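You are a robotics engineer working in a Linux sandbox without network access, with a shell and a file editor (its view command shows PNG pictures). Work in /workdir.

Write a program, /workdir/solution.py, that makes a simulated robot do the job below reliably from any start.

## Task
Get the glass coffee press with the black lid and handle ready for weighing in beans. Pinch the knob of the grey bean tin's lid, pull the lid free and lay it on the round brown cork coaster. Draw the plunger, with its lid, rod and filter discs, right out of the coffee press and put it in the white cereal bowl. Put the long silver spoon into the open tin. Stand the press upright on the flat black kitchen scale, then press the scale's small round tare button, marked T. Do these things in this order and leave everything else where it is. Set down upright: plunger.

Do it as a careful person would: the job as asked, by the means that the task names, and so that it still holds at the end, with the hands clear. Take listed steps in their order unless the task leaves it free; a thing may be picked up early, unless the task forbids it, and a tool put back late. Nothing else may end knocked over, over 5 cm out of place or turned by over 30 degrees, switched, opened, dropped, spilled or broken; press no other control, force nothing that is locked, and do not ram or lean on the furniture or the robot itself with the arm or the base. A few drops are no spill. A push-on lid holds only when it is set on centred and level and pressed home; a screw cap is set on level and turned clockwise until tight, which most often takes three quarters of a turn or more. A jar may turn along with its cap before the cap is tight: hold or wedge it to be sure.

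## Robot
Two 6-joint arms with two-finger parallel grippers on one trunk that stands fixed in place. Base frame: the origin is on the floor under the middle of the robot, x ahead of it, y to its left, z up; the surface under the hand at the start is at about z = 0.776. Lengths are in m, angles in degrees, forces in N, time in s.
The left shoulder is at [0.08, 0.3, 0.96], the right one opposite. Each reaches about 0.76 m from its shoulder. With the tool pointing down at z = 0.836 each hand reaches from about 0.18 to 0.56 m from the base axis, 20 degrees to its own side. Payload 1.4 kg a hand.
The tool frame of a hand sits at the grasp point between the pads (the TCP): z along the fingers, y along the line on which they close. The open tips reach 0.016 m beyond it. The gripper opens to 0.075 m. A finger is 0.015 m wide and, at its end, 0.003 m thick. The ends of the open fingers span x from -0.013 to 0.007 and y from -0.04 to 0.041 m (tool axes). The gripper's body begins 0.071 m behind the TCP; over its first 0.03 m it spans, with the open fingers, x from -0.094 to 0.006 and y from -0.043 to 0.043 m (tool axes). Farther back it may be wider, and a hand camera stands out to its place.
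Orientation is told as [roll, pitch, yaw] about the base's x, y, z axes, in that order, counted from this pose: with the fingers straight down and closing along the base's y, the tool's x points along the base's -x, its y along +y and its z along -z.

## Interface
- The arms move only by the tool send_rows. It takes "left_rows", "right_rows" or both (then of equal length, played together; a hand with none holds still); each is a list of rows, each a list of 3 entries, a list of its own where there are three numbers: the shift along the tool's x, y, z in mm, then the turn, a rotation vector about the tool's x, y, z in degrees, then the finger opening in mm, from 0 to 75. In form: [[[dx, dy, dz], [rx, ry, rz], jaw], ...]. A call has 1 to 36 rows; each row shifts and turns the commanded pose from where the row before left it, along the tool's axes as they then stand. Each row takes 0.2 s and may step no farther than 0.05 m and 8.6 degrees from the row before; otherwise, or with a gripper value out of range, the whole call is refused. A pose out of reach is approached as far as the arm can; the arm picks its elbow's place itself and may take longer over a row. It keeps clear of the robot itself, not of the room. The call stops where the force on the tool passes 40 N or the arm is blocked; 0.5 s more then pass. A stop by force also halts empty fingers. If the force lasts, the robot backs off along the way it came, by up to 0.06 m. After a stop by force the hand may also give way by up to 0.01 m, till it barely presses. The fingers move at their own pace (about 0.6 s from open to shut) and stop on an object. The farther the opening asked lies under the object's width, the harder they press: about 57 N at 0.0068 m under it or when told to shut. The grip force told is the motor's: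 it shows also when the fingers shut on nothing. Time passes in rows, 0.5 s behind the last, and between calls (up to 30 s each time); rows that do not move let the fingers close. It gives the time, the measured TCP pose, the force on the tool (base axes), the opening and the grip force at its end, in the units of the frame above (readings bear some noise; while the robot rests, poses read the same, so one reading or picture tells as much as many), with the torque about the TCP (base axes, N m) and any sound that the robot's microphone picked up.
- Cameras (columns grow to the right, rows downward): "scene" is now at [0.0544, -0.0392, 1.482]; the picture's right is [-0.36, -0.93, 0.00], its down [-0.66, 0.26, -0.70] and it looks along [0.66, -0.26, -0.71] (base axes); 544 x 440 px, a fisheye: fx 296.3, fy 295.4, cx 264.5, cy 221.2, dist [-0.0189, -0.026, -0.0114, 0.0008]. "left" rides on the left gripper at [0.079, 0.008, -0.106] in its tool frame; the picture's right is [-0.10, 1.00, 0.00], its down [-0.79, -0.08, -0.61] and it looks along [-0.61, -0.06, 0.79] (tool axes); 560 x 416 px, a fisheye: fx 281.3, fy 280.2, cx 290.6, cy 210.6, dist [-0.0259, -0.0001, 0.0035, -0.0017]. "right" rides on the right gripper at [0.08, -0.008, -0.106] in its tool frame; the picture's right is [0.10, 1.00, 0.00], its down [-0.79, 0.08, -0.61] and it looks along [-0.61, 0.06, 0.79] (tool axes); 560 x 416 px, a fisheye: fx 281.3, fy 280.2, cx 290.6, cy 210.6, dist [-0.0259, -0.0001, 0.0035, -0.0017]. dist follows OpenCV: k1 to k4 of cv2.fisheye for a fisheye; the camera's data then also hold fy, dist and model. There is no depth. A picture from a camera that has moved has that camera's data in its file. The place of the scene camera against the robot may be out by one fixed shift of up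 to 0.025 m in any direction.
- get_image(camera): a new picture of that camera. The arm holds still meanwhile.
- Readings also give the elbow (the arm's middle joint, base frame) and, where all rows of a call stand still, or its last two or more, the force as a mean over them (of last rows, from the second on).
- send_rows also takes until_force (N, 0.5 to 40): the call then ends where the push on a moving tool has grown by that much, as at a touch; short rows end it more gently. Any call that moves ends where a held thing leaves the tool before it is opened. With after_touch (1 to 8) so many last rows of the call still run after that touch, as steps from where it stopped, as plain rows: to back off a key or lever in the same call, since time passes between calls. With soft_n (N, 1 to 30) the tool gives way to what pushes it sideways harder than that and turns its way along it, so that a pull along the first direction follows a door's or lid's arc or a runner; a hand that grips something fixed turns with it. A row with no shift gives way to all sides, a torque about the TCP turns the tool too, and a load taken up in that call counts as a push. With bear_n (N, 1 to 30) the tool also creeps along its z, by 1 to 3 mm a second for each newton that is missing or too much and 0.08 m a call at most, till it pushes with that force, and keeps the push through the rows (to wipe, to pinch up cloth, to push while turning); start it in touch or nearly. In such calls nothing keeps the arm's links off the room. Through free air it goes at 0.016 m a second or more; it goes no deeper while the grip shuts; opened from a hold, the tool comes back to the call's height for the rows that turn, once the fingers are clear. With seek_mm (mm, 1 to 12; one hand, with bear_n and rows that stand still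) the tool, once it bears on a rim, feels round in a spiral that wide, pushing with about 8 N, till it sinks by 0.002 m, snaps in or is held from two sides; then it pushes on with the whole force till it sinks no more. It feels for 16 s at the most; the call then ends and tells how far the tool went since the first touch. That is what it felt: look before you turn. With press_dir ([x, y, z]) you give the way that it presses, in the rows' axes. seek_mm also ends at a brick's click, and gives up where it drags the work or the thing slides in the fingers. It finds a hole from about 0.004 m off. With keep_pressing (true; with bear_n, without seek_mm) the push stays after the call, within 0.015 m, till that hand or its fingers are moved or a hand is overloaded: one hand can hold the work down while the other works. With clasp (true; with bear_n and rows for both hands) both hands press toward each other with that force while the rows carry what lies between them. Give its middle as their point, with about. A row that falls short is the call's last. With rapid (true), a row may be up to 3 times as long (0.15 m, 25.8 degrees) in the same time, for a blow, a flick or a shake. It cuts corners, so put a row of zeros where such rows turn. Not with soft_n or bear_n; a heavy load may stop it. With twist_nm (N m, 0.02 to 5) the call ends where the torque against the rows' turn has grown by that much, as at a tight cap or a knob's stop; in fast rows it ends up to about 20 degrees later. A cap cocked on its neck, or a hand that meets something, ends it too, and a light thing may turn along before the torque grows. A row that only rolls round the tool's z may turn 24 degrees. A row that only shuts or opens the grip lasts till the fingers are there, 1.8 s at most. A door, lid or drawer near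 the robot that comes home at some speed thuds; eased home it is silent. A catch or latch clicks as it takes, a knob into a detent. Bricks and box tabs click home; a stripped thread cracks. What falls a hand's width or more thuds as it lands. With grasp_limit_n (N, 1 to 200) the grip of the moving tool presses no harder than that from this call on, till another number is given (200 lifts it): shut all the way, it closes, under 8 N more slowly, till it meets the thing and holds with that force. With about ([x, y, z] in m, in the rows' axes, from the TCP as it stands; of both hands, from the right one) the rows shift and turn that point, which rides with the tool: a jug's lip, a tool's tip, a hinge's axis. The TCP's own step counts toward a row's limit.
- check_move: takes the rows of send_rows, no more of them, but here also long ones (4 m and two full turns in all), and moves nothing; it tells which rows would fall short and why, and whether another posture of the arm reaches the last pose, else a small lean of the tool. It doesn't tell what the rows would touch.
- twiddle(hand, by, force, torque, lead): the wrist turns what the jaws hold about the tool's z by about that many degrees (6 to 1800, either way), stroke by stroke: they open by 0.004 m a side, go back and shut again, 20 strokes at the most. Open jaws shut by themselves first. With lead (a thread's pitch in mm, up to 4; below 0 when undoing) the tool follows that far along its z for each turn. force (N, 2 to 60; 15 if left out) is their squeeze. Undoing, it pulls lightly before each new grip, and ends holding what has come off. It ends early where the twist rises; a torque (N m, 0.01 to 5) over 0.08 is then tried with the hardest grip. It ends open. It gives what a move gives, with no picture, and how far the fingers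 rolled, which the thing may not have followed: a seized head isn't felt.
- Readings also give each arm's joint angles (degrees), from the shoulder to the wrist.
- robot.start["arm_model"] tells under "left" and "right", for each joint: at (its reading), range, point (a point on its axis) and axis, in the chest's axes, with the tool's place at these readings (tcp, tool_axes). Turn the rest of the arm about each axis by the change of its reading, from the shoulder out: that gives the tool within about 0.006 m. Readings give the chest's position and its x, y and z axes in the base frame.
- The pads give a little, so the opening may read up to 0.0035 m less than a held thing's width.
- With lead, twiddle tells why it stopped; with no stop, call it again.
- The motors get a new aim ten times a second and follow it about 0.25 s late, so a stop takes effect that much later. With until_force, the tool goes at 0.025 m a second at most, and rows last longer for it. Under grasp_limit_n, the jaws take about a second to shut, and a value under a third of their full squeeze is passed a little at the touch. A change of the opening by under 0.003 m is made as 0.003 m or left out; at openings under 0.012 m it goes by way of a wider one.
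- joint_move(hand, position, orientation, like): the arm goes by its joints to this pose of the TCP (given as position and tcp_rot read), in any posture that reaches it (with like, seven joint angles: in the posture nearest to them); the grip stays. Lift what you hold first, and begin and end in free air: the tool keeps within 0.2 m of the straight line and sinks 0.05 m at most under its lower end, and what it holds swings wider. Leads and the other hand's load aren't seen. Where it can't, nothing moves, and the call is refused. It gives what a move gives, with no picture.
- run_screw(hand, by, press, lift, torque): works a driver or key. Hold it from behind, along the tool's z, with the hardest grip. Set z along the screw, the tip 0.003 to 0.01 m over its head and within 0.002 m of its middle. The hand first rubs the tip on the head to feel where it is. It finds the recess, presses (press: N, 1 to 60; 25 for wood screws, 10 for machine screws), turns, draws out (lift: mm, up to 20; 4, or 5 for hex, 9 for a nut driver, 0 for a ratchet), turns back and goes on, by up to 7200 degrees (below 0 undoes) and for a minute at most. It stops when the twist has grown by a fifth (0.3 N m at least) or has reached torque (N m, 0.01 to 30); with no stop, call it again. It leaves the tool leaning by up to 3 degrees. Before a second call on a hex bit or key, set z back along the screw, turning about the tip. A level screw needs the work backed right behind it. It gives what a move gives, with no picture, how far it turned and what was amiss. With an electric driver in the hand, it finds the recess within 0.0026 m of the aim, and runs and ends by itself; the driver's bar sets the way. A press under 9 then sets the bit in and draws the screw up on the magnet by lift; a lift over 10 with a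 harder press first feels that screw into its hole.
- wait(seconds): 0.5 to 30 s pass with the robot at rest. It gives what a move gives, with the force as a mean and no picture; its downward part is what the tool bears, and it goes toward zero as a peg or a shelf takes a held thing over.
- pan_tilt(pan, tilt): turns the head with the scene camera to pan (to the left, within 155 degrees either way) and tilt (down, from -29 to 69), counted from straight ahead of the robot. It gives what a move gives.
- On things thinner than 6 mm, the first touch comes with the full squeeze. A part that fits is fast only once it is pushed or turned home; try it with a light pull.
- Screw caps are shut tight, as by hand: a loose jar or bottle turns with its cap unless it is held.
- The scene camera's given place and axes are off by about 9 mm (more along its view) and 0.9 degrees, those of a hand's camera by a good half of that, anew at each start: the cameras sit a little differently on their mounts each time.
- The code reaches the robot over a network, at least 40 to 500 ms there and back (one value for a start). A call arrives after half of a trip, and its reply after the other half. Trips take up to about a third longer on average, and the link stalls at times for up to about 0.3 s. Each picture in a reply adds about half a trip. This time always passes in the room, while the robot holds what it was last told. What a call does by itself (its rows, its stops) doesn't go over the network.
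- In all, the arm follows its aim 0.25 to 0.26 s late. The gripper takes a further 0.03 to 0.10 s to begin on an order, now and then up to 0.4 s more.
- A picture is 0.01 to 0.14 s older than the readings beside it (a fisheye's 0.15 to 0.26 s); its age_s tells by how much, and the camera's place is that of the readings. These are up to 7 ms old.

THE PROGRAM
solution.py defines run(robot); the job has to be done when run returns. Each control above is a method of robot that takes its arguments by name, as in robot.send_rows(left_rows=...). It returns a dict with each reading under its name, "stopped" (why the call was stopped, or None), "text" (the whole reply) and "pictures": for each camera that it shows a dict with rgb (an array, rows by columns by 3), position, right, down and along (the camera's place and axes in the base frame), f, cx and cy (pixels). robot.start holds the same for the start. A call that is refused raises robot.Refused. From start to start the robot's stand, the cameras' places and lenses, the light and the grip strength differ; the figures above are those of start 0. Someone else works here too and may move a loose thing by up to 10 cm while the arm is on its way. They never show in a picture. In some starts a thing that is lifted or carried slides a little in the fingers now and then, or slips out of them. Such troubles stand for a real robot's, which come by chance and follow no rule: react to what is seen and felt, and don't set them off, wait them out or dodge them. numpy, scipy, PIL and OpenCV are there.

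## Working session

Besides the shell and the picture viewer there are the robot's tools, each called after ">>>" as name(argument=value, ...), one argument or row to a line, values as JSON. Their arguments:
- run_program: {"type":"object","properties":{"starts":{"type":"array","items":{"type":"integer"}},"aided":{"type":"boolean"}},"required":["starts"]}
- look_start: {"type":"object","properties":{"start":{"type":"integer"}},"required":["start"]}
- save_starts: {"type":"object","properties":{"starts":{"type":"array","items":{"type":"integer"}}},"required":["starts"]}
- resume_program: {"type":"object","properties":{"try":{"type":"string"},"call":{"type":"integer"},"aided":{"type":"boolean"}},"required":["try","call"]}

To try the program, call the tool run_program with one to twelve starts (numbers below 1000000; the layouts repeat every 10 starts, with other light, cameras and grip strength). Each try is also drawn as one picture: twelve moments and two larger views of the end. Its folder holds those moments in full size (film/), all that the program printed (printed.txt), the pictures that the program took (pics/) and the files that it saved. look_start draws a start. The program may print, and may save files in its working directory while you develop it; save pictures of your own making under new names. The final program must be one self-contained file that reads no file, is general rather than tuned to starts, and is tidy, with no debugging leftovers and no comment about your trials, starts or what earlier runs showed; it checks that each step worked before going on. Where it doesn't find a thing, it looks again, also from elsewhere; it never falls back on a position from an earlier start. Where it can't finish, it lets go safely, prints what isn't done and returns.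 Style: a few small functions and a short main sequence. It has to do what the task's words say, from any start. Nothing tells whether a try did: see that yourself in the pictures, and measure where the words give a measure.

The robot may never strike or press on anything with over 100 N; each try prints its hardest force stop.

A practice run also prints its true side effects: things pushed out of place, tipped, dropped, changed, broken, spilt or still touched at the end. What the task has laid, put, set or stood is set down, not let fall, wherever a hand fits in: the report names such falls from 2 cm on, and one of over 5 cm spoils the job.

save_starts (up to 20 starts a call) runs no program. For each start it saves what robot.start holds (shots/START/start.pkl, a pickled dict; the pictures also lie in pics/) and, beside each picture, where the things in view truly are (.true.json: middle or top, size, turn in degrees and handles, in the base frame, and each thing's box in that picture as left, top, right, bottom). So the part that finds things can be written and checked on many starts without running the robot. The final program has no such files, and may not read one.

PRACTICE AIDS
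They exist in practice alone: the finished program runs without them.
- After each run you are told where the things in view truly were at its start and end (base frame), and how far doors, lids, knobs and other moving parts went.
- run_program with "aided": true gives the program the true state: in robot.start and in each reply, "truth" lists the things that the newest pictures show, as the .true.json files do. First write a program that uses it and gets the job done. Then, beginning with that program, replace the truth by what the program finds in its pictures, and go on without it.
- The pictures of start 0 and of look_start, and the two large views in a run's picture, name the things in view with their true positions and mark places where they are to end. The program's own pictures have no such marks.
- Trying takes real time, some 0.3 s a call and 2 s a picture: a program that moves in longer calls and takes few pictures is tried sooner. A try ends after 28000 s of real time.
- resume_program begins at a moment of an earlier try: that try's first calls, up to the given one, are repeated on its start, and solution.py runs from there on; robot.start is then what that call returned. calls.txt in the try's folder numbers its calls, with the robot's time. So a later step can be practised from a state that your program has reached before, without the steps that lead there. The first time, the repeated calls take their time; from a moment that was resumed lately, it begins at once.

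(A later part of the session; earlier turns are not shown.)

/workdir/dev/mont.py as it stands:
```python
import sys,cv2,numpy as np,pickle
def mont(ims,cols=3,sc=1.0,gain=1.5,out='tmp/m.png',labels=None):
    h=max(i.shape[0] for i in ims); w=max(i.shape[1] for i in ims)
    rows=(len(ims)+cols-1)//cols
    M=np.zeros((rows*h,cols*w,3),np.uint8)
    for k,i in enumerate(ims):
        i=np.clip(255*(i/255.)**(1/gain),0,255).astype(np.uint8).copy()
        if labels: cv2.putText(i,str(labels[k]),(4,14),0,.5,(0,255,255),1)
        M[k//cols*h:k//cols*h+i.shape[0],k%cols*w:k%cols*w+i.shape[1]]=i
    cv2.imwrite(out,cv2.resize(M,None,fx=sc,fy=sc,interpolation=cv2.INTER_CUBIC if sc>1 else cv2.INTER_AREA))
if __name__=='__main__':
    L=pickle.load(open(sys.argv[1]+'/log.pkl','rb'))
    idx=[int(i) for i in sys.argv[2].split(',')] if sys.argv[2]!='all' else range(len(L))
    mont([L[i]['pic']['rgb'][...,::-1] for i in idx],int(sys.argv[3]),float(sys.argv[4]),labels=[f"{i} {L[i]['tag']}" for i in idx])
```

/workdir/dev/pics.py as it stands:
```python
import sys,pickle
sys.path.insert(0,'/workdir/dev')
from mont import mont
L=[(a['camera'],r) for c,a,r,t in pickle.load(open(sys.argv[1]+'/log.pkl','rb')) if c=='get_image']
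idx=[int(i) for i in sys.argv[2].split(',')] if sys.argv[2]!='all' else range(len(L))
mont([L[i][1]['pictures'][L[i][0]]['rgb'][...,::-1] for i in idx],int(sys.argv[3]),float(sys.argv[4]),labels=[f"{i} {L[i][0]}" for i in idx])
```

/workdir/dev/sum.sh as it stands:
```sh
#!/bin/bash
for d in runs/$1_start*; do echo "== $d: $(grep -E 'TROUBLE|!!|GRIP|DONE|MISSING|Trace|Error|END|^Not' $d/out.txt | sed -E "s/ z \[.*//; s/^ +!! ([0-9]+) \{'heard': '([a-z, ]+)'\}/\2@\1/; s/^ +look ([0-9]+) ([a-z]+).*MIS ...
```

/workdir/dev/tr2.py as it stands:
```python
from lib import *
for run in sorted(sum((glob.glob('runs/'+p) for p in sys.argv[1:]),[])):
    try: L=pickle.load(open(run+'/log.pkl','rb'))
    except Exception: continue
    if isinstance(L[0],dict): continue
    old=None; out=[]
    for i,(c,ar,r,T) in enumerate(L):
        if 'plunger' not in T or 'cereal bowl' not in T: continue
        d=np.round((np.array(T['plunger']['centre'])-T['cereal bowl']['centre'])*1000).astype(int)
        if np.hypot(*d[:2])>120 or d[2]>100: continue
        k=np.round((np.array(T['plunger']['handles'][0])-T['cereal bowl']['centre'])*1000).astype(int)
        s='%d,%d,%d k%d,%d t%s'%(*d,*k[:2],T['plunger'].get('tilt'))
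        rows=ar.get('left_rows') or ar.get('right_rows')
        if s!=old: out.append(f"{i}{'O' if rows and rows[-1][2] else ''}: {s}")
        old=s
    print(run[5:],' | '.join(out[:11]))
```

>>> run_program(
  starts=[5,9,11,34,45,54,27,16,17,18,19,20],
  aided=true,
)

```text
start 5: the program ran to its end; ended at 277 s after 165 calls; force stops 0; side effects: none; picture: runs/022_start5/film.png
truly, at the start (base frame, m): bean tin middle [0.591, -0.162, 0.827], turned -91.0 degrees; plunger middle [0.586, -0.382, 0.905], turned -91.0 degrees; cereal bowl middle [0.612, -0.563, 0.816], turned -91.0 degrees; spoon middle [0.674, -0.034, 0.791], turned -91.0 degrees; coffee press middle [0.585, -0.409, 0.869], turned -91.0 degrees; kitchen scale pan top [0.825, -0.317, 0.8], turned -91.0 degrees; lid middle [0.591, -0.162, 0.88], turned -91.0 degrees; coaster middle [0.508, -0.04, 0.785], turned -91.0 degrees; clear plastic bag middle [0.702, 0.365, 0.783], its own corners [[0.558, 0.511, 0.784], [0.591, 0.188, 0.783], [0.847, 0.214, 0.785], [0.815, 0.537, 0.784]], 100% lying open; kitchen scale middle [0.807, -0.317, 0.791], turned -91.0 degrees; saucer middle [0.64, 0.632, 0.793], turned -11.0 degrees
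truly, at the end (base frame, m): bean tin middle [0.59, -0.162, 0.827], turned -90.0 degrees; plunger middle [0.612, -0.563, 0.899], turned -110.0 degrees; cereal bowl middle [0.612, -0.563, 0.816], turned -91.0 degrees; spoon middle [0.59, -0.132, 0.859], turned -107.0 degrees; coffee press middle [0.803, -0.343, 0.887], turned -102.0 degrees; kitchen scale pan top [0.825, -0.317, 0.8], turned -91.0 degrees; kitchen scale tare button middle [0.72, -0.37, 0.801], slid to -0.0 (shut 0.0, open 0.002)
truly, parts that move: kitchen scale tare button slides from 0 (shut) to 2 (open) mm: -0 at the start, -0 to 2 on the way, -0 at the end; kettle switch turns from 0 (shut) to 14 (open) degrees: 0 at the start, 0 to 0 on the way, 0 at the end; kettle lid turns from 0 (shut) to 82 (open) degrees: -0 at the start, -0 to -0 on the way, -0 at the end; top cutlery unit drawer slides from 0 (shut) to 437 (open) mm: 0 at the start, 0 to 0 on the way, 0 at the end; second cutlery unit drawer slides from 0 (shut) to 437 (open) mm: 0 at the start, 0 to 0 on the way, 0 at the end

start 9: the program ran to its end; ended at 293 s after 166 calls; force stops 0; side effects: none; picture: runs/022_start9/film.png
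truly, at the start (base frame, m): bean tin middle [0.569, -0.204, 0.827], turned -97.0 degrees; plunger middle [0.543, -0.422, 0.905], turned -97.0 degrees; cereal bowl middle [0.551, -0.605, 0.816], turned -97.0 degrees; spoon middle [0.664, -0.084, 0.791], turned -97.0 degrees; coffee press middle [0.54, -0.449, 0.868], turned -97.0 degrees; kitchen scale pan top [0.788, -0.381, 0.8], turned -97.0 degrees; lid middle [0.569, -0.204, 0.88], turned -97.0 degrees; coaster middle [0.499, -0.075, 0.785], turned -97.0 degrees; clear plastic bag middle [0.731, 0.31, 0.782], its own corners [[0.602, 0.469, 0.784], [0.603, 0.145, 0.783], [0.861, 0.145, 0.784], [0.86, 0.47, 0.784]], 100% lying open; kitchen scale middle [0.77, -0.379, 0.791], turned -97.0 degrees; saucer middle [0.695, 0.582, 0.792], turned -17.0 degrees
truly, at the end (base frame, m): bean tin middle [0.57, -0.202, 0.827], turned -95.0 degrees; plunger middle [0.55, -0.605, 0.898], turned -120.0 degrees; cereal bowl middle [0.55, -0.606, 0.816], turned -95.0 degrees; spoon middle [0.572, -0.172, 0.858], turned -112.0 degrees; coffee press middle [0.788, -0.409, 0.886], turned -109.0 degrees; kitchen scale pan top [0.788, -0.381, 0.8], turned -97.0 degrees; kitchen scale tare button middle [0.678, -0.424, 0.801], slid to -0.0 (shut 0.0, open 0.002)
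truly, parts that move: kitchen scale tare button slides from 0 (shut) to 2 (open) mm: -0 at the start, -0 to 2 on the way, -0 at the end; kettle switch turns from 0 (shut) to 14 (open) degrees: 0 at the start, 0 to 0 on the way, 0 at the end; kettle lid turns from 0 (shut) to 82 (open) degrees: -0 at the start, -0 to -0 on the way, -0 at the end; top cutlery unit drawer slides from 0 (shut) to 437 (open) mm: 0 at the start, 0 to 0 on the way, 0 at the end; second cutlery unit drawer slides from 0 (shut) to 437 (open) mm: 0 at the start, 0 to 0 on the way, 0 at the end

start 11: the program ran to its end; ended at 279 s after 168 calls; force stops 0; side effects: none; picture: runs/022_start11/film.png
truly, at the start (base frame, m): bean tin middle [0.584, -0.191, 0.826], turned -95.0 degrees; plunger middle [0.565, -0.41, 0.905], turned -95.0 degrees; cereal bowl middle [0.58, -0.592, 0.815], turned -95.0 degrees; spoon middle [0.675, -0.068, 0.79], turned -95.0 degrees; coffee press middle [0.563, -0.437, 0.868], turned -95.0 degrees; kitchen scale pan top [0.808, -0.361, 0.799], turned -95.0 degrees; lid middle [0.584, -0.191, 0.879], turned -95.0 degrees; coaster middle [0.509, -0.064, 0.784], turned -95.0 degrees; clear plastic bag middle [0.728, 0.328, 0.782], its own corners [[0.593, 0.483, 0.784], [0.605, 0.159, 0.783], [0.863, 0.168, 0.784], [0.851, 0.493, 0.783]], 100% lying open; kitchen scale middle [0.79, -0.359, 0.79], turned -95.0 degrees; saucer middle [0.682, 0.599, 0.792], turned -15.0 degrees
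truly, at the end (base frame, m): bean tin middle [0.584, -0.19, 0.826], turned -94.0 degrees; plunger middle [0.577, -0.59, 0.898], turned -119.0 degrees; cereal bowl middle [0.58, -0.591, 0.815], turned -96.0 degrees; spoon middle [0.605, -0.172, 0.857], turned -143.0 degrees; coffee press middle [0.81, -0.387, 0.886], turned -105.0 degrees; kitchen scale pan top [0.808, -0.361, 0.799], turned -95.0 degrees; kitchen scale tare button middle [0.7, -0.407, 0.801], slid to -0.0 (shut 0.0, open 0.002)
truly, parts that move: kitchen scale tare button slides from 0 (shut) to 2 (open) mm: -0 at the start, -0 to 2 on the way, -0 at the end; kettle switch turns from 0 (shut) to 14 (open) degrees: 0 at the start, 0 to 0 on the way, 0 at the end; kettle lid turns from 0 (shut) to 82 (open) degrees: -0 at the start, -0 to -0 on the way, -0 at the end; top cutlery unit drawer slides from 0 (shut) to 437 (open) mm: 0 at the start, 0 to 0 on the way, 0 at the end; second cutlery unit drawer slides from 0 (shut) to 437 (open) mm: 0 at the start, 0 to 0 on the way, 0 at the end

start 34: the program ran to its end; ended at 326 s after 183 calls; force stops 0; side effects: none; picture: runs/022_start34/film.png
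truly, at the start (base frame, m): bean tin middle [0.594, -0.144, 0.827], turned -90.0 degrees; plunger middle [0.595, -0.364, 0.905], turned -90.0 degrees; cereal bowl middle [0.626, -0.544, 0.816], turned -90.0 degrees; spoon middle [0.674, -0.014, 0.79], turned -90.0 degrees; coffee press middle [0.595, -0.391, 0.868], turned -90.0 degrees; kitchen scale pan top [0.833, -0.294, 0.8], turned -90.0 degrees; lid middle [0.594, -0.144, 0.88], turned -90.0 degrees; coaster middle [0.509, -0.025, 0.785], turned -90.0 degrees; clear plastic bag middle [0.692, 0.385, 0.782], its own corners [[0.544, 0.528, 0.784], [0.585, 0.206, 0.783], [0.841, 0.238, 0.784], [0.8, 0.56, 0.784]], 100% lying open; kitchen scale middle [0.815, -0.294, 0.791], turned -90.0 degrees; saucer middle [0.623, 0.651, 0.792], turned -10.0 degrees
truly, at the end (base frame, m): bean tin middle [0.595, -0.143, 0.827], turned -89.0 degrees; plunger middle [0.625, -0.545, 0.898], turned -100.0 degrees; cereal bowl middle [0.626, -0.545, 0.816], turned -88.0 degrees; spoon middle [0.594, -0.114, 0.859], turned -108.0 degrees; coffee press middle [0.821, -0.324, 0.886], turned -98.0 degrees; kitchen scale pan top [0.833, -0.294, 0.8], turned -90.0 degrees; kitchen scale tare button middle [0.729, -0.349, 0.801], slid to -0.0 (shut 0.0, open 0.002)
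truly, parts that move: kitchen scale tare button slides from 0 (shut) to 2 (open) mm: -0 at the start, -0 to 2 on the way, -0 at the end; kettle switch turns from 0 (shut) to 14 (open) degrees: 0 at the start, 0 to 0 on the way, 0 at the end; kettle lid turns from 0 (shut) to 82 (open) degrees: -0 at the start, -0 to -0 on the way, -0 at the end; top cutlery unit drawer slides from 0 (shut) to 437 (open) mm: 0 at the start, 0 to 0 on the way, 0 at the end; second cutlery unit drawer slides from 0 (shut) to 437 (open) mm: 0 at the start, 0 to 0 on the way, 0 at the end

start 45: the program ran to its end; ended at 280 s after 165 calls; force stops 0; side effects: none; picture: runs/022_start45/film.png
truly, at the start (base frame, m): bean tin middle [0.591, -0.162, 0.826], turned -91.0 degrees; plunger middle [0.586, -0.382, 0.904], turned -91.0 degrees; cereal bowl middle [0.612, -0.563, 0.815], turned -91.0 degrees; spoon middle [0.674, -0.034, 0.79], turned -91.0 degrees; coffee press middle [0.585, -0.409, 0.868], turned -91.0 degrees; kitchen scale pan top [0.825, -0.317, 0.799], turned -91.0 degrees; lid middle [0.591, -0.162, 0.879], turned -91.0 degrees; coaster middle [0.508, -0.04, 0.784], turned -91.0 degrees; clear plastic bag middle [0.702, 0.365, 0.782], its own corners [[0.558, 0.511, 0.783], [0.591, 0.188, 0.782], [0.847, 0.214, 0.784], [0.815, 0.537, 0.783]], 100% lying open; saucer middle [0.64, 0.632, 0.792], turned -11.0 degrees; kitchen scale middle [0.807, -0.317, 0.79], turned -91.0 degrees
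truly, at the end (base frame, m): bean tin middle [0.591, -0.162, 0.826], turned -91.0 degrees; plunger middle [0.612, -0.563, 0.898], turned -109.0 degrees; cereal bowl middle [0.612, -0.563, 0.815], turned -91.0 degrees; spoon middle [0.592, -0.132, 0.858], turned -109.0 degrees; coffee press middle [0.806, -0.345, 0.886], turned -102.0 degrees; kitchen scale pan top [0.825, -0.317, 0.799], turned -91.0 degrees; kitchen scale tare button middle [0.72, -0.37, 0.8], slid to -0.0 (shut 0.0, open 0.002)
truly, parts that move: kitchen scale tare button slides from 0 (shut) to 2 (open) mm: -0 at the start, -0 to 2 on the way, -0 at the end; kettle switch turns from 0 (shut) to 14 (open) degrees: 0 at the start, 0 to 0 on the way, 0 at the end; kettle lid turns from 0 (shut) to 82 (open) degrees: -0 at the start, -0 to -0 on the way, -0 at the end; top cutlery unit drawer slides from 0 (shut) to 437 (open) mm: 0 at the start, 0 to 0 on the way, 0 at the end; second cutlery unit drawer slides from 0 (shut) to 437 (open) mm: 0 at the start, 0 to 0 on the way, 0 at the end

start 54: the program ran to its end; ended at 488 s after 234 calls; force stops 0; side effects: none; picture: runs/022_start54/film.png
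truly, at the start (base frame, m): bean tin middle [0.594, -0.144, 0.828], turned -90.0 degrees; plunger middle [0.595, -0.364, 0.906], turned -90.0 degrees; cereal bowl middle [0.626, -0.544, 0.817], turned -90.0 degrees; spoon middle [0.674, -0.014, 0.792], turned -90.0 degrees; coffee press middle [0.595, -0.391, 0.869], turned -90.0 degrees; kitchen scale pan top [0.833, -0.294, 0.801], turned -90.0 degrees; lid middle [0.594, -0.144, 0.881], turned -90.0 degrees; coaster middle [0.509, -0.025, 0.786], turned -90.0 degrees; clear plastic bag middle [0.692, 0.385, 0.784], its own corners [[0.544, 0.528, 0.785], [0.585, 0.206, 0.784], [0.841, 0.238, 0.786], [0.8, 0.56, 0.785]], 100% lying open; kitchen scale middle [0.815, -0.294, 0.792], turned -90.0 degrees; saucer middle [0.623, 0.651, 0.793], turned -10.0 degrees
truly, at the end (base frame, m): bean tin middle [0.595, -0.143, 0.828], turned -88.0 degrees; plunger middle [0.622, -0.543, 0.899], turned -99.0 degrees; cereal bowl middle [0.626, -0.544, 0.817], turned -90.0 degrees; spoon middle [0.594, -0.113, 0.86], turned -108.0 degrees; coffee press middle [0.826, -0.321, 0.887], turned -99.0 degrees; kitchen scale pan top [0.833, -0.294, 0.801], turned -90.0 degrees; kitchen scale tare button middle [0.729, -0.349, 0.802], slid to -0.0 (shut 0.0, open 0.002)
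truly, parts that move: kitchen scale tare button slides from 0 (shut) to 2 (open) mm: -0 at the start, -0 to 2 on the way, -0 at the end; kettle switch turns from 0 (shut) to 14 (open) degrees: 0 at the start, 0 to 0 on the way, 0 at the end; kettle lid turns from 0 (shut) to 82 (open) degrees: -0 at the start, -0 to -0 on the way, -0 at the end; top cutlery unit drawer slides from 0 (shut) to 437 (open) mm: 0 at the start, 0 to 0 on the way, 0 at the end; second cutlery unit drawer slides from 0 (shut) to 437 (open) mm: 0 at the start, 0 to 0 on the way, 0 at the end

start 27: the program ran to its end; ended at 364 s after 172 calls; force stops 0; side effects: none; picture: runs/022_start27/film.png
truly, at the start (base frame, m): bean tin middle [0.539, -0.299, 0.827], turned -133.0 degrees; plunger middle [0.389, -0.459, 0.905], turned -133.0 degrees; cereal bowl middle [0.288, -0.611, 0.816], turned -133.0 degrees; spoon middle [0.686, -0.258, 0.791], turned -133.0 degrees; coffee press middle [0.371, -0.479, 0.868], turned -133.0 degrees; kitchen scale pan top [0.611, -0.571, 0.8], turned -133.0 degrees; kitchen scale tare button middle [0.497, -0.54, 0.801], slid to -0.0 (shut 0.0, open 0.002); mug middle [0.118, -0.794, 0.829], turned 167.0 degrees; kettle switch middle [0.262, -0.795, 0.82], turned to 0.0 degrees (shut 0.0, open 14.0); top cutlery unit drawer middle [0.241, -0.763, 0.662], slid to 0.0 (shut 0.0, open 0.437); kettle middle [0.327, -0.87, 0.896], turned -153.0 degrees; kettle base middle [0.355, -0.856, 0.793], turned -153.0 degrees; kettle lid middle [0.353, -0.858, 0.996], turned to -0.0 degrees (shut 0.0, open 82.0); mug middle [-0.054, -0.891, 0.829], turned -133.0 degrees; second cutlery unit drawer middle [0.241, -0.763, 0.533], slid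 to 0.0 (shut 0.0, open 0.437); kitchen scale middle [0.598, -0.558, 0.791], turned -133.0 degrees
truly, at the end (base frame, m): bean tin middle [0.54, -0.302, 0.827], turned -133.0 degrees; plunger middle [0.287, -0.609, 0.898], turned -160.0 degrees; cereal bowl middle [0.288, -0.611, 0.816], turned -133.0 degrees; spoon middle [0.686, -0.258, 0.791], turned -133.0 degrees; coffee press middle [0.371, -0.479, 0.868], turned -133.0 degrees; kitchen scale pan top [0.611, -0.571, 0.8], turned -133.0 degrees; kettle lid middle [0.353, -0.858, 0.996], turned to -0.0 degrees (shut 0.0, open 82.0); kettle switch middle [0.262, -0.795, 0.82], turned to 0.0 degrees (shut 0.0, open 14.0); mug middle [0.118, -0.794, 0.829], turned 167.0 degrees; kettle middle [0.327, -0.87, 0.896], turned -153.0 degrees
truly, parts that move: kitchen scale tare button slides from 0 (shut) to 2 (open) mm: -0 at the start, -0 to -0 on the way, -0 at the end; kettle switch turns from 0 (shut) to 14 (open) degrees: 0 at the start, 0 to 0 on the way, 0 at the end; top cutlery unit drawer slides from 0 (shut) to 437 (open) mm: 0 at the start, 0 to 0 on the way, 0 at the end; kettle lid turns from 0 (shut) to 82 (open) degrees: -0 at the start, -0 to -0 on the way, -0 at the end; second cutlery unit drawer slides from 0 (shut) to 437 (open) mm: 0 at the start, 0 to 0 on the way, 0 at the end

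start 16: the program ran to its end; ended at 1507 s after 590 calls; force stops 0; side effects: none; picture: runs/022_start16/film.png
truly, at the start (base frame, m): bean tin middle [0.435, 0.138, 0.815], turned -91.0 degrees; plunger middle [0.43, -0.082, 0.893], turned -91.0 degrees; cereal bowl middle [0.456, -0.262, 0.804], turned -91.0 degrees; spoon middle [0.518, 0.267, 0.779], turned -91.0 degrees; coffee press middle [0.429, -0.108, 0.856], turned -91.0 degrees; kitchen scale pan top [0.669, -0.017, 0.788], turned -91.0 degrees; kitchen scale tare button middle [0.564, -0.07, 0.789], slid to -0.0 (shut 0.0, open 0.002); coaster middle [0.352, 0.26, 0.773], turned -91.0 degrees; lid middle [0.435, 0.138, 0.868], turned -91.0 degrees; mug middle [0.45, -0.512, 0.817], turned -151.0 degrees; top cutlery unit drawer middle [0.522, -0.407, 0.651], slid to 0.0 (shut 0.0, open 0.437); kettle middle [0.658, -0.429, 0.884], turned -111.0 degrees; kettle lid middle [0.668, -0.403, 0.984], turned to -0.0 degrees (shut 0.0, open 82.0); kettle base middle [0.669, -0.4, 0.781], turned -111.0 degrees; mug middle [0.386, -0.699, 0.817], turned -91.0 degrees; kitchen scale middle [0.651, -0.016, 0.779], turned -91.0 degrees
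truly, at the end (base frame, m): bean tin middle [0.435, 0.138, 0.815], turned -91.0 degrees; plunger middle [0.455, -0.261, 0.886], turned -110.0 degrees; cereal bowl middle [0.456, -0.262, 0.804], turned -91.0 degrees; spoon middle [0.518, 0.267, 0.779], turned -91.0 degrees; coffee press middle [0.429, -0.108, 0.856], turned -91.0 degrees; kitchen scale pan top [0.669, -0.017, 0.788], turned -91.0 degrees
truly, parts that move: kitchen scale tare button slides from 0 (shut) to 2 (open) mm: -0 at the start, -0 to -0 on the way, -0 at the end; top cutlery unit drawer slides from 0 (shut) to 437 (open) mm: 0 at the start, 0 to 0 on the way, 0 at the end; kettle lid turns from 0 (shut) to 82 (open) degrees: -0 at the start, -0 to -0 on the way, -0 at the end; microwave door turns from 0 (shut) to 100 (open) degrees: 0 at the start, 0 to 0 on the way, 0 at the end; kettle switch turns from 0 (shut) to 14 (open) degrees: 0 at the start, 0 to 0 on the way, 0 at the end; microwave time dial turns from 0 (shut) to 330 (open) degrees: 0 at the start, 0 to 0 on the way, 0 at the end; microwave stop button slides from 0 (shut) to 2 (open) mm: -0 at the start, -0 to -0 on the way, -0 at the end; microwave start button slides from 0 (shut) to 2 (open) mm: -0 at the start, -0 to -0 on the way, -0 at the end

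start 17: the program ran to its end; ended at 312 s after 169 calls; force stops 0; side effects: none; picture: runs/022_start17/film.png
truly, at the start (base frame, m): bean tin middle [0.494, 0.117, 0.824], turned -88.0 degrees; plunger middle [0.502, -0.103, 0.902], turned -88.0 degrees; cereal bowl middle [0.538, -0.282, 0.813], turned -88.0 degrees; spoon middle [0.57, 0.25, 0.788], turned -88.0 degrees; coffee press middle [0.503, -0.13, 0.865], turned -88.0 degrees; kitchen scale pan top [0.737, -0.025, 0.797], turned -88.0 degrees; coaster middle [0.405, 0.234, 0.782], turned -88.0 degrees; lid middle [0.494, 0.117, 0.877], turned -88.0 degrees; mug middle [0.546, -0.532, 0.826], turned -148.0 degrees; top cutlery unit drawer middle [0.612, -0.423, 0.66], slid to 0.0 (shut 0.0, open 0.437); kettle middle [0.749, -0.437, 0.893], turned -108.0 degrees; kettle base middle [0.759, -0.407, 0.79], turned -108.0 degrees; kettle lid middle [0.758, -0.411, 0.993], turned to -0.0 degrees (shut 0.0, open 82.0); clear plastic bag middle [0.576, 0.649, 0.78], its own corners [[0.423, 0.787, 0.781], [0.474, 0.466, 0.78], [0.729, 0.507, 0.782], [0.678, 0.828, 0.781]], 100% lying open; mug middle [0.493, -0.722, 0.826], turned -88.0 degrees; second cutlery unit drawer middle [0.612, -0.423, 0.53], slid to 0.0 (shut 0.0, open 0.437)
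truly, at the end (base frame, m): bean tin middle [0.495, 0.117, 0.824], turned -88.0 degrees; plunger middle [0.538, -0.281, 0.895], turned -100.0 degrees; cereal bowl middle [0.538, -0.282, 0.813], turned -88.0 degrees; spoon middle [0.518, 0.102, 0.855], turned 152.0 degrees; coffee press middle [0.742, -0.049, 0.883], turned -87.0 degrees; lid middle [0.406, 0.235, 0.807], turned -68.0 degrees; mug middle [0.493, -0.722, 0.826], turned -88.0 degrees; mug middle [0.546, -0.532, 0.826], turned -148.0 degrees; coaster middle [0.405, 0.234, 0.782], turned -88.0 degrees
truly, parts that move: top cutlery unit drawer slides from 0 (shut) to 437 (open) mm: 0 at the start, 0 to 0 on the way, 0 at the end; kettle lid turns from 0 (shut) to 82 (open) degrees: -0 at the start, -0 to -0 on the way, -0 at the end; second cutlery unit drawer slides from 0 (shut) to 437 (open) mm: 0 at the start, 0 to 0 on the way, 0 at the end; kitchen scale tare button slides from 0 (shut) to 2 (open) mm: -0 at the start, -0 to 2 on the way, -0 at the end; kettle switch turns from 0 (shut) to 14 (open) degrees: 0 at the start, 0 to 0 on the way, 0 at the end

start 18: the program ran to its end; ended at 314 s after 179 calls; force stops 0; side effects: none; picture: runs/022_start18/film.png
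truly, at the start (base frame, m): bean tin middle [0.48, 0.066, 0.824], turned -95.0 degrees; plunger middle [0.462, -0.154, 0.902], turned -95.0 degrees; cereal bowl middle [0.478, -0.335, 0.813], turned -95.0 degrees; spoon middle [0.57, 0.189, 0.788], turned -95.0 degrees; coffee press middle [0.46, -0.18, 0.865], turned -95.0 degrees; kitchen scale pan top [0.705, -0.103, 0.797], turned -95.0 degrees; coaster middle [0.405, 0.192, 0.782], turned -95.0 degrees; lid middle [0.48, 0.066, 0.877], turned -95.0 degrees; mug middle [0.458, -0.585, 0.826], turned -155.0 degrees; top cutlery unit drawer middle [0.535, -0.484, 0.66], slid to 0.0 (shut 0.0, open 0.437); clear plastic bag middle [0.622, 0.585, 0.78], its own corners [[0.487, 0.74, 0.781], [0.5, 0.415, 0.78], [0.758, 0.426, 0.782], [0.744, 0.751, 0.781]], 100% lying open; kettle middle [0.669, -0.514, 0.893], turned -115.0 degrees; kettle base middle [0.682, -0.486, 0.79], turned -115.0 degrees; kettle lid middle [0.681, -0.489, 0.994], turned to -0.0 degrees (shut 0.0, open 82.0); kitchen scale middle [0.687, -0.102, 0.788], turned -95.0 degrees
truly, at the end (base frame, m): bean tin middle [0.48, 0.064, 0.824], turned -94.0 degrees; plunger middle [0.476, -0.335, 0.895], turned -120.0 degrees; cereal bowl middle [0.478, -0.335, 0.813], turned -95.0 degrees; spoon middle [0.504, 0.051, 0.854], turned 150.0 degrees; coffee press middle [0.712, -0.128, 0.883], turned -83.0 degrees; kitchen scale pan top [0.705, -0.103, 0.797], turned -95.0 degrees; kitchen scale tare button middle [0.597, -0.15, 0.798], slid to -0.0 (shut 0.0, open 0.002); mug middle [0.458, -0.585, 0.826], turned -155.0 degrees; mug middle [0.383, -0.767, 0.826], turned -95.0 degrees; kettle switch middle [0.572, -0.496, 0.817], turned to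 0.0 degrees (shut 0.0, open 14.0); lid middle [0.408, 0.192, 0.807], turned -84.0 degrees; microwave door middle [0.468, -0.865, 0.92], turned to 0.0 degrees (shut 0.0, open 100.0)
truly, parts that move: top cutlery unit drawer slides from 0 (shut) to 437 (open) mm: 0 at the start, 0 to 0 on the way, 0 at the end; kettle lid turns from 0 (shut) to 82 (open) degrees: -0 at the start, -0 to -0 on the way, -0 at the end; microwave door turns from 0 (shut) to 100 (open) degrees: 0 at the start, 0 to 0 on the way, 0 at the end; kettle switch turns from 0 (shut) to 14 (open) degrees: 0 at the start, 0 to 0 on the way, 0 at the end; kitchen scale tare button slides from 0 (shut) to 2 (open) mm: -0 at the start, -0 to 2 on the way, -0 at the end

start 19: the program ran to its end; ended at 442 s after 232 calls; force stops 0; side effects: none; picture: runs/022_start19/film.png
truly, at the start (base frame, m): bean tin middle [0.456, 0.112, 0.816], turned -97.0 degrees; plunger middle [0.43, -0.107, 0.894], turned -97.0 degrees; cereal bowl middle [0.438, -0.289, 0.805], turned -97.0 degrees; spoon middle [0.551, 0.231, 0.78], turned -97.0 degrees; coffee press middle [0.427, -0.133, 0.857], turned -97.0 degrees; kitchen scale pan top [0.674, -0.066, 0.789], turned -97.0 degrees; kitchen scale tare button middle [0.565, -0.108, 0.79], slid to -0.0 (shut 0.0, open 0.002); coaster middle [0.386, 0.241, 0.774], turned -97.0 degrees; lid middle [0.456, 0.112, 0.869], turned -97.0 degrees; kettle switch middle [0.526, -0.453, 0.809], turned to 0.0 degrees (shut 0.0, open 14.0); mug middle [0.408, -0.537, 0.818], turned -157.0 degrees; kettle middle [0.622, -0.475, 0.885], turned -117.0 degrees; top cutlery unit drawer middle [0.489, -0.44, 0.652], slid to 0.0 (shut 0.0, open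 0.437); kettle lid middle [0.636, -0.45, 0.986], turned to -0.0 degrees (shut 0.0, open 82.0); kettle base middle [0.637, -0.447, 0.782], turned -117.0 degrees; kitchen scale middle [0.657, -0.063, 0.78], turned -97.0 degrees
truly, at the end (base frame, m): bean tin middle [0.457, 0.112, 0.816], turned -96.0 degrees; plunger middle [0.437, -0.289, 0.888], turned -121.0 degrees; cereal bowl middle [0.438, -0.289, 0.805], turned -97.0 degrees; spoon middle [0.479, 0.094, 0.847], turned 151.0 degrees; coffee press middle [0.676, -0.094, 0.875], turned -86.0 degrees; kitchen scale tare button middle [0.565, -0.108, 0.79], slid to -0.0 (shut 0.0, open 0.002); mug middle [0.408, -0.537, 0.818], turned -157.0 degrees; mug middle [0.326, -0.716, 0.818], turned -97.0 degrees; microwave door middle [0.408, -0.818, 0.912], turned to 0.0 degrees (shut 0.0, open 100.0); kettle switch middle [0.526, -0.453, 0.809], turned to 0.0 degrees (shut 0.0, open 14.0); kettle lid middle [0.636, -0.45, 0.986], turned to -0.0 degrees (shut 0.0, open 82.0); lid middle [0.389, 0.242, 0.799], turned -76.0 degrees; coaster middle [0.387, 0.241, 0.774], turned -97.0 degrees; kettle middle [0.622, -0.475, 0.885], turned -117.0 degrees
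truly, parts that move: kitchen scale tare button slides from 0 (shut) to 2 (open) mm: -0 at the start, -0 to 2 on the way, -0 at the end; kettle switch turns from 0 (shut) to 14 (open) degrees: 0 at the start, 0 to 0 on the way, 0 at the end; top cutlery unit drawer slides from 0 (shut) to 437 (open) mm: 0 at the start, 0 to 0 on the way, 0 at the end; kettle lid turns from 0 (shut) to 82 (open) degrees: -0 at the start, -0 to -0 on the way, -0 at the end; microwave door turns from 0 (shut) to 100 (open) degrees: 0 at the start, 0 to 0 on the way, 0 at the end; second cutlery unit drawer slides from 0 (shut) to 437 (open) mm: 0 at the start, 0 to 0 on the way, 0 at the end

start 20: the program ran to its end; ended at 289 s after 165 calls; force stops 0; side effects: none; picture: runs/022_start20/film.png
truly, at the start (base frame, m): bean tin middle [0.44, 0.135, 0.809], turned -94.0 degrees; plunger middle [0.424, -0.085, 0.887], turned -94.0 degrees; cereal bowl middle [0.441, -0.267, 0.798], turned -94.0 degrees; spoon middle [0.529, 0.259, 0.773], turned -94.0 degrees; coffee press middle [0.422, -0.112, 0.851], turned -94.0 degrees; kitchen scale pan top [0.667, -0.032, 0.782], turned -94.0 degrees; kitchen scale tare button middle [0.559, -0.079, 0.783], slid to -0.0 (shut 0.0, open 0.002); coaster middle [0.363, 0.26, 0.767], turned -94.0 degrees; lid middle [0.44, 0.135, 0.862], turned -94.0 degrees; mug middle [0.424, -0.516, 0.812], turned -154.0 degrees; kettle middle [0.635, -0.443, 0.878], turned -114.0 degrees; top cutlery unit drawer middle [0.5, -0.415, 0.645], slid to 0.0 (shut 0.0, open 0.437); kettle lid middle [0.647, -0.418, 0.979], turned to -0.0 degrees (shut 0.0, open 82.0); kettle base middle [0.648, -0.415, 0.776], turned -114.0 degrees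; kitchen scale middle [0.649, -0.031, 0.773], turned -94.0 degrees; mug middle [0.351, -0.699, 0.812], turned -94.0 degrees
truly, at the end (base frame, m): bean tin middle [0.438, 0.132, 0.809], turned -94.0 degrees; plunger middle [0.441, -0.267, 0.881], turned -122.0 degrees; cereal bowl middle [0.441, -0.267, 0.798], turned -94.0 degrees; spoon middle [0.462, 0.118, 0.84], turned 150.0 degrees; coffee press middle [0.679, -0.054, 0.869], turned -43.0 degrees; mug middle [0.424, -0.516, 0.812], turned -154.0 degrees; mug middle [0.351, -0.699, 0.812], turned -94.0 degrees; microwave door middle [0.437, -0.796, 0.905], turned to 0.0 degrees (shut 0.0, open 100.0); lid middle [0.366, 0.26, 0.792], turned -74.0 degrees; coaster middle [0.364, 0.26, 0.767], turned -94.0 degrees; kettle switch middle [0.537, -0.426, 0.802], turned to 0.0 degrees (shut 0.0, open 14.0); kettle lid middle [0.647, -0.418, 0.979], turned to -0.0 degrees (shut 0.0, open 82.0)
truly, parts that move: kitchen scale tare button slides from 0 (shut) to 2 (open) mm: -0 at the start, -0 to 2 on the way, -0 at the end; top cutlery unit drawer slides from 0 (shut) to 437 (open) mm: 0 at the start, 0 to 0 on the way, 0 at the end; kettle lid turns from 0 (shut) to 82 (open) degrees: -0 at the start, -0 to -0 on the way, -0 at the end; microwave door turns from 0 (shut) to 100 (open) degrees: 0 at the start, 0 to 0 on the way, 0 at the end; kettle switch turns from 0 (shut) to 14 (open) degrees: 0 at the start, 0 to 0 on the way, 0 at the end; second cutlery unit drawer slides from 0 (shut) to 437 (open) mm: 0 at the start, 0 to 0 on the way, 0 at the end
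```

```bash
cd /workdir && dev/sum.sh 022 | cut -c1-700; OMP_NUM_THREADS=1 python3 dev/tr2.py '022*' | cut -c1-200; grep -E "spoon (True|False)" runs/022_start{16,19,54}/out.txt | head -40 | cut -c1-100
```

```text
== runs/022_start11: r pop@19 [lid] r [plunger] l [spoon] r [press] click@163 [tare] END cpu 35 
== runs/022_start16: r miss1right TROUBLE the tin isn't where it was miss2scene miss3scene miss4scene miss5scene miss6scene miss7scene miss8scene miss9scene miss10scene miss11scene miss12scene miss13scene miss14scene miss15scene miss16scene TROUBLE can't find the lid miss17scene miss18scene miss19scene miss20scene miss21scene miss22scene [lid] miss23scene r miss33scene [plunger] miss34scene TROUBLE no arm reaches both the spoon and the tin miss51scene TROUBLE can't find the spoon miss68scene TROUBLE no arm reaches both the spoon and the tin miss85scene TROUBLE no arm reaches both the spoon and the tin miss102scene TROUBLE no arm reaches both the spoon and the tin miss119scene TROUBLE no arm 
== runs/022_start17: l pop@16 snap@17 pop@18 miss5scene [lid] r [plunger] l [spoon] r [press] click@163 [tare] END cpu 41 
== runs/022_start18: l pop@16 [lid] r [plunger] l [spoon] r miss35right TROUBLE the press isn't where it was miss36scene r [press] click@173 [tare] END cpu 47 
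== runs/022_start19: l pop@16 snap@17 pop@18 [lid] r [plunger] l     !! 101 {'stopped': 'stopped in row 5 (left hand): the held thing left the tool; the commanded pose is now the measured one'} TROUBLE stopped in row 5 (left hand): the held thing left the tool; the commanded pose is now the measured one TROUBLE the spoon slipped l     !! 135 {'stopped': 'stopped in row 4 (left hand): the held thing left the tool; the commanded pose is now the measured one'} TROUBLE stopped in row 4 (left hand): the held thing left the tool; the commanded pose is now the measured one TROUBLE the spoon slipped l [spoon] r [press] click@226 [tare] END cpu 66 
== runs/022_start20: l pop@18 [lid] r [plunger] l [spoon] r miss38scene [press] click@159 [tare] END cpu 44 
== runs/022_start27: r pop@19 [lid] r [plunger] TROUBLE no arm reaches both the spoon and the tin TROUBLE no arm reaches both the spoon and the tin TROUBLE no arm reaches both the spoon and the tin TROUBLE no arm reaches both the spoon and the tin TROUBLE no arm reaches both the spoon and the tin TROUBLE no arm reaches both the spoon and the tin TROUBLE no arm reaches both the spoon and the tin TROUBLE no arm reaches both the spoon and the tin Not done (no arm reaches both the spoon and the tin): putting the spoon in the tin; standing the press on the scale; taring the scale END cpu 111 
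== runs/022_start34: r pop@16 [lid] r [plunger] l TROUBLE this grip doesn't reach the spoon l [spoon] r [press] click@178 [tare] END cpu 50 
== runs/022_start45: r pop@16 [lid] r [plunger] l [spoon] r [press] click@160 [tare] END cpu 36 
== runs/022_start5: r pop@16 [lid] r [plunger] l [spoon] r [press] click@160 [tare] END cpu 36 
== runs/022_start54: r pop@16 [lid] r [plunger] l TROUBLE the fingers missed the spoon l TROUBLE the fingers missed the spoon l [spoon] r [press] click@229 [tare] END cpu 72 
== runs/022_start9: r pop@16 [lid] r [plunger] l [spoon] r [press] click@161 [tare] END cpu 35 
022_start11 57: 5,-5,92 k3,-4 t1 | 58: 5,-4,86 k2,-3 t2 | 59: 3,-3,82 k0,-2 t2 | 60: 2,-1,83 k3,-2 t1 | 62: 0,0,83 k1,-1 t0 | 64: -1,0,83 k-3,1 t1 | 66: -3,1,84 k-5,2 t1 | 68: -4,1,84 k-6,3 t2 | 70: -
022_start16 155: -3,-1,94 k0,-1 t1 | 156: 1,0,82 k2,0 t1 | 158: 1,0,82 k4,1 t2 | 160: 0,0,83 k2,1 t1 | 162: -2,0,84 k-2,1 t0 | 165: -2,0,83 k-2,1 t0 | 166O: 0,0,82 k-1,1 t0 | 167O: -1,1,82 k-1,2 t1 | 
022_start17 56: -1,-3,92 k1,-3 t1 | 57: 2,-2,84 k3,-2 t0 | 58: 1,0,82 k2,-1 t1 | 59: 2,0,82 k5,0 t2 | 61: 1,0,82 k4,0 t1 | 63: 0,0,83 k1,0 t1 | 65: 0,0,83 k0,0 t0 | 67: -1,0,83 k0,1 t0 | 68: -1,0,83 k
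022_start18 56: -1,-1,93 k1,-1 t1 | 57: 1,-1,83 k3,-1 t1 | 58: 1,-1,82 k3,-1 t1 | 59: 2,0,83 k7,0 t3 | 61: 0,0,83 k3,0 t2 | 63: -3,0,84 k-3,0 t0 | 65: -6,0,85 k-8,1 t2 | 69: -3,0,83 k-5,0 t1 | 71: -1,
022_start19 56: -3,-2,93 k-1,-2 t1 | 57: 1,0,83 k2,0 t1 | 59: 2,0,83 k6,1 t3 | 61: -1,0,84 k1,0 t1 | 63: -3,0,85 k-3,1 t0 | 65: -3,0,85 k-3,0 t0 | 67O: -1,0,83 k-3,0 t1
022_start20 56: -2,-2,92 k0,-1 t2 | 57: 1,0,83 k3,0 t1 | 59: 2,0,83 k6,-1 t2 | 61: 0,0,84 k2,-1 t1 | 63: -2,1,85 k-2,1 t0 | 65: -3,1,85 k-3,1 t0 | 67O: 0,1,83 k0,1 t0 | 68O: 0,0,83 k-1,0 t1
022_start27 57: -1,-1,87 k0,-4 t2 | 58: 2,-3,83 k3,-6 t2 | 59: 2,-3,82 k3,-6 t2 | 60: 2,-4,82 k6,-10 t4 | 62: -1,1,85 k-1,-1 t1 | 64: -2,3,85 k-3,4 t0 | 66: -2,4,86 k-3,4 t1 | 67: -3,3,85 k-3,4 t1 | 6
022_start34 56: 3,-6,92 k2,-6 t1 | 57: 6,-5,87 k4,-4 t1 | 58: 3,-3,84 k2,-3 t1 | 59: 2,-1,82 k6,-3 t3 | 61: 0,0,82 k1,-1 t1 | 63: -3,1,84 k-5,2 t1 | 67O: -1,0,82 k-2,1 t1
022_start45 56: 2,-4,93 k1,-5 t1 | 57: 3,-4,87 k2,-4 t1 | 58: 2,-1,84 k1,-1 t1 | 59: 1,-1,83 k4,-2 t2 | 61: 0,0,83 k1,-1 t1 | 63: -1,0,83 k-2,1 t0 | 65: -2,1,84 k-4,2 t1 | 67: -3,1,84 k-4,2 t1 | 68: -
022_start5 56: 3,-2,92 k2,-2 t1 | 57: 5,-3,88 k4,-3 t0 | 58: 2,-2,85 k3,-3 t1 | 59: 2,-1,83 k7,-4 t3 | 61: 1,-1,83 k5,-3 t3 | 63: -1,0,83 k1,-1 t1 | 65: -5,2,85 k-7,3 t1 | 69O: 0,0,83 k1,0 t1 | 70O: 0
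022_start54 57: 2,-3,92 k2,-4 t0 | 58: 3,-4,86 k3,-4 t0 | 59: 3,-3,84 k4,-3 t1 | 60: 2,-2,82 k6,-4 t3 | 62: -1,0,83 k0,-1 t1 | 64: -4,1,85 k-6,1 t1 | 66: -6,2,85 k-10,3 t2 | 68: -6,2,85 k-10,3 t3 | 70
022_start9 56: 1,-7,88 k2,-7 t1 | 57: 4,-6,86 k6,-7 t1 | 58: 2,-1,82 k6,-3 t3 | 59: 3,-1,82 k7,-3 t3 | 61: 2,0,82 k5,-2 t2 | 63: 1,0,83 k2,0 t1 | 65: 0,1,83 k1,0 t1 | 67: 0,1,83 k1,1 t0 | 68: 0,1,82 k
runs/022_start16/out.txt:  spoon False 0.43 
runs/022_start16/out.txt:  spoon False 0.51 
runs/022_start16/out.txt:  spoon False 0.52 
runs/022_start16/out.txt:  spoon True 0.61 (-2,4,-3 y1)
runs/022_start16/out.txt:  spoon False 0.45 (-2,4,-3 y1)
runs/022_start16/out.txt:  spoon False 0.47 (-2,4,-3 y1)
runs/022_start16/out.txt:  spoon False 0.49 (-2,4,-4 y1)
runs/022_start16/out.txt:  spoon False 0.59 (-2,4,-3 y1)
runs/022_start16/out.txt:  spoon False 0.48 (-2,4,-3 y1)
runs/022_start16/out.txt:  spoon False 0.48 (-2,4,-3 y1)
runs/022_start16/out.txt:  spoon False 0.53 (-2,4,-4 y1)
runs/022_start16/out.txt:  spoon True 0.61 (-2,4,-3 y1)
runs/022_start16/out.txt:  spoon False 0.45 (-2,4,-3 y1)
runs/022_start16/out.txt:  spoon False 0.50 (-2,4,-3 y1)
runs/022_start16/out.txt:  spoon False 0.50 (-2,4,-3 y1)
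runs/022_start16/out.txt:  spoon True 0.61 (-5,4,-2 y1)
runs/022_start16/out.txt:  spoon False 0.44 (-5,4,-2 y1)
runs/022_start16/out.txt:  spoon False 0.48 (-5,4,-2 y1)
runs/022_start16/out.txt:  spoon False 0.49 (-5,4,-3 y1)
runs/022_start16/out.txt:  spoon True 0.61 (-5,2,-2 y1)
runs/022_start16/out.txt:  spoon False 0.45 (-5,2,-2 y1)
runs/022_start16/out.txt:  spoon False 0.47 (-5,2,-3 y1)
runs/022_start16/out.txt:  spoon False 0.58 (-5,2,-3 y1)
runs/022_start16/out.txt:  spoon True 0.61 (-5,4,-2 y1)
runs/022_start16/out.txt:  spoon False 0.43 (-5,4,-2 y1)
runs/022_start16/out.txt:  spoon False 0.48 (-5,4,-2 y1)
runs/022_start16/out.txt:  spoon False 0.51 (-5,4,-2 y1)
runs/022_start16/out.txt:  spoon True 0.60 (-5,8,-2 y1)
runs/022_start16/out.txt:  spoon False 0.45 (-5,8,-2 y1)
runs/022_start16/out.txt:  spoon False 0.47 (-5,8,-2 y1)
runs/022_start16/out.txt:  spoon False 0.49 (-5,8,-2 y1)
runs/022_start16/out.txt:  spoon True 0.61 (-5,1,-2 y1)
runs/022_start19/out.txt:  spoon True 0.74 (-2,4,-2 y3)
runs/022_start19/out.txt:  spoon True 0.82 (-2,4,-2 y-1)
runs/022_start19/out.txt:  spoon True 0.81 (-5,4,-2 y-1)
runs/022_start19/out.txt:  spoon True 0.73 (-6,9,-2 y0 t0/17)
runs/022_start19/out.txt:  spoon True 0.83 (-5,9,-2 y-3 t0/17)
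runs/022_start19/out.txt:  spoon True 0.80 (-3,9,-2 y-3 t0/17)
runs/022_start19/out.txt:  spoon True 0.71 (-3,6,-2 y1 t0/17)
runs/022_start19/out.txt:  spoon True 0.83 (3,6,-2 y1 t0/17)
```

```bash
cd /workdir && head -24 runs/022_start16/out.txt | cut -c1-260; OMP_NUM_THREADS=1 python3 dev/pics.py runs/022_start16 0,1 2 1.5
```

```text
    . move 1 l 2.0 err [-2  0  1] 0.4 lag [ 0.1  0.6  0.2 -0.   0.3  0.1] Fz -2.6 w 0.075 q [ 0 15 73 80 90  0]
    . move 2 r 4.1 err [-2  0  0] 0.5 lag [ 0.1  0.6  0.4 -0.1  0.3  0.1] Fz -2.4 w 0.075 q [ 0 15 74 80 90  0]
  look 0 scene  
    search [(0.47, [0.4, -0.08]), (0.2, [0.38, -0.7]), (0.16, [0.39, -0.66])]
  locate press True counter press:0.86/138(-25,4,6 y0) plunger:0.69/35(-26,5,6) 
    search [(0.64, [0.63, -0.01]), (0.34, [0.45, -0.01]), (0.3, [0.66, -0.01])]
  locate scale True counter scale:0.84/94(-19,4,6 y0) 
    search [(0.6, [0.41, 0.14]), (0.29, [0.66, -0.37]), (0.25, [0.29, 0.19])]
  locate tin True counter tin:0.78/50(215,-498,6) lid:0.37/134w0.09(215,-498,6) 
    search [(0.94, [0.33, 0.26]), (0.3, [0.43, -0.81]), (0.27, [0.52, -0.6])]
  locate coaster True counter coaster:0.95/95(-22,3,5) 
    search [(0.67, [0.44, -0.27]), (0.27, [0.48, -0.5]), (0.24, [0.71, -0.5])]
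  locate bowl True counter bowl:0.89/80(-16,-3,6) 
  not yet lid
GRIP lid right z [ 0.71  0.   -0.71] cpu 14
    . reach 11 r 31.2 err [-1  0  0] 0.4 lag [-0.2 -0.7  0.5  0.8  0.3  0.1] Fz -1.2 w 0.05 q [-8 18 91 27 84 -6]
  look 1 right right:0.84/113 lid:0.12/127w0.07(212,-495,3) scale:0.90/55(-14,2,3 y0) tin:0.39/31w0.43(212,-495,3) MISSING
TROUBLE the tin isn't where it was
  look 2 scene lid:0.41/133w0.08(213,-493,2) press:0.83/140(-16,1,3 y0) scale:0.84/91(-13,2,2 y0) tin:0.74/42(213,-493,2) coaster:0.96/95(-18,3,2) bowl:0.87/80(-15,-2,2) MISSING
    search [(0.61, [0.46, 0.16]), (0.29, [0.81, -0.65]), (0.27, [0.69, -0.38])]
  locate lid False tin lid:0.71/133w0.19(213,-493,2) 
  look 3 scene lid:0.42/134w0.08(213,-493,2) press:0.85/140(-16,0,3 y0) scale:0.85/89(-13,2,2 y0) tin:0.74/41(213,-493,2) coaster:0.95/95(-18,3,2) bowl:0.87/81(-15,-2,2) MISSING
    search [(0.61, [0.47, 0.16]), (0.3, [0.81, -0.64]), (0.26, [0.68, -0.36])]
  locate lid False tin lid:0.69/134w0.15(213,-493,2) 
```

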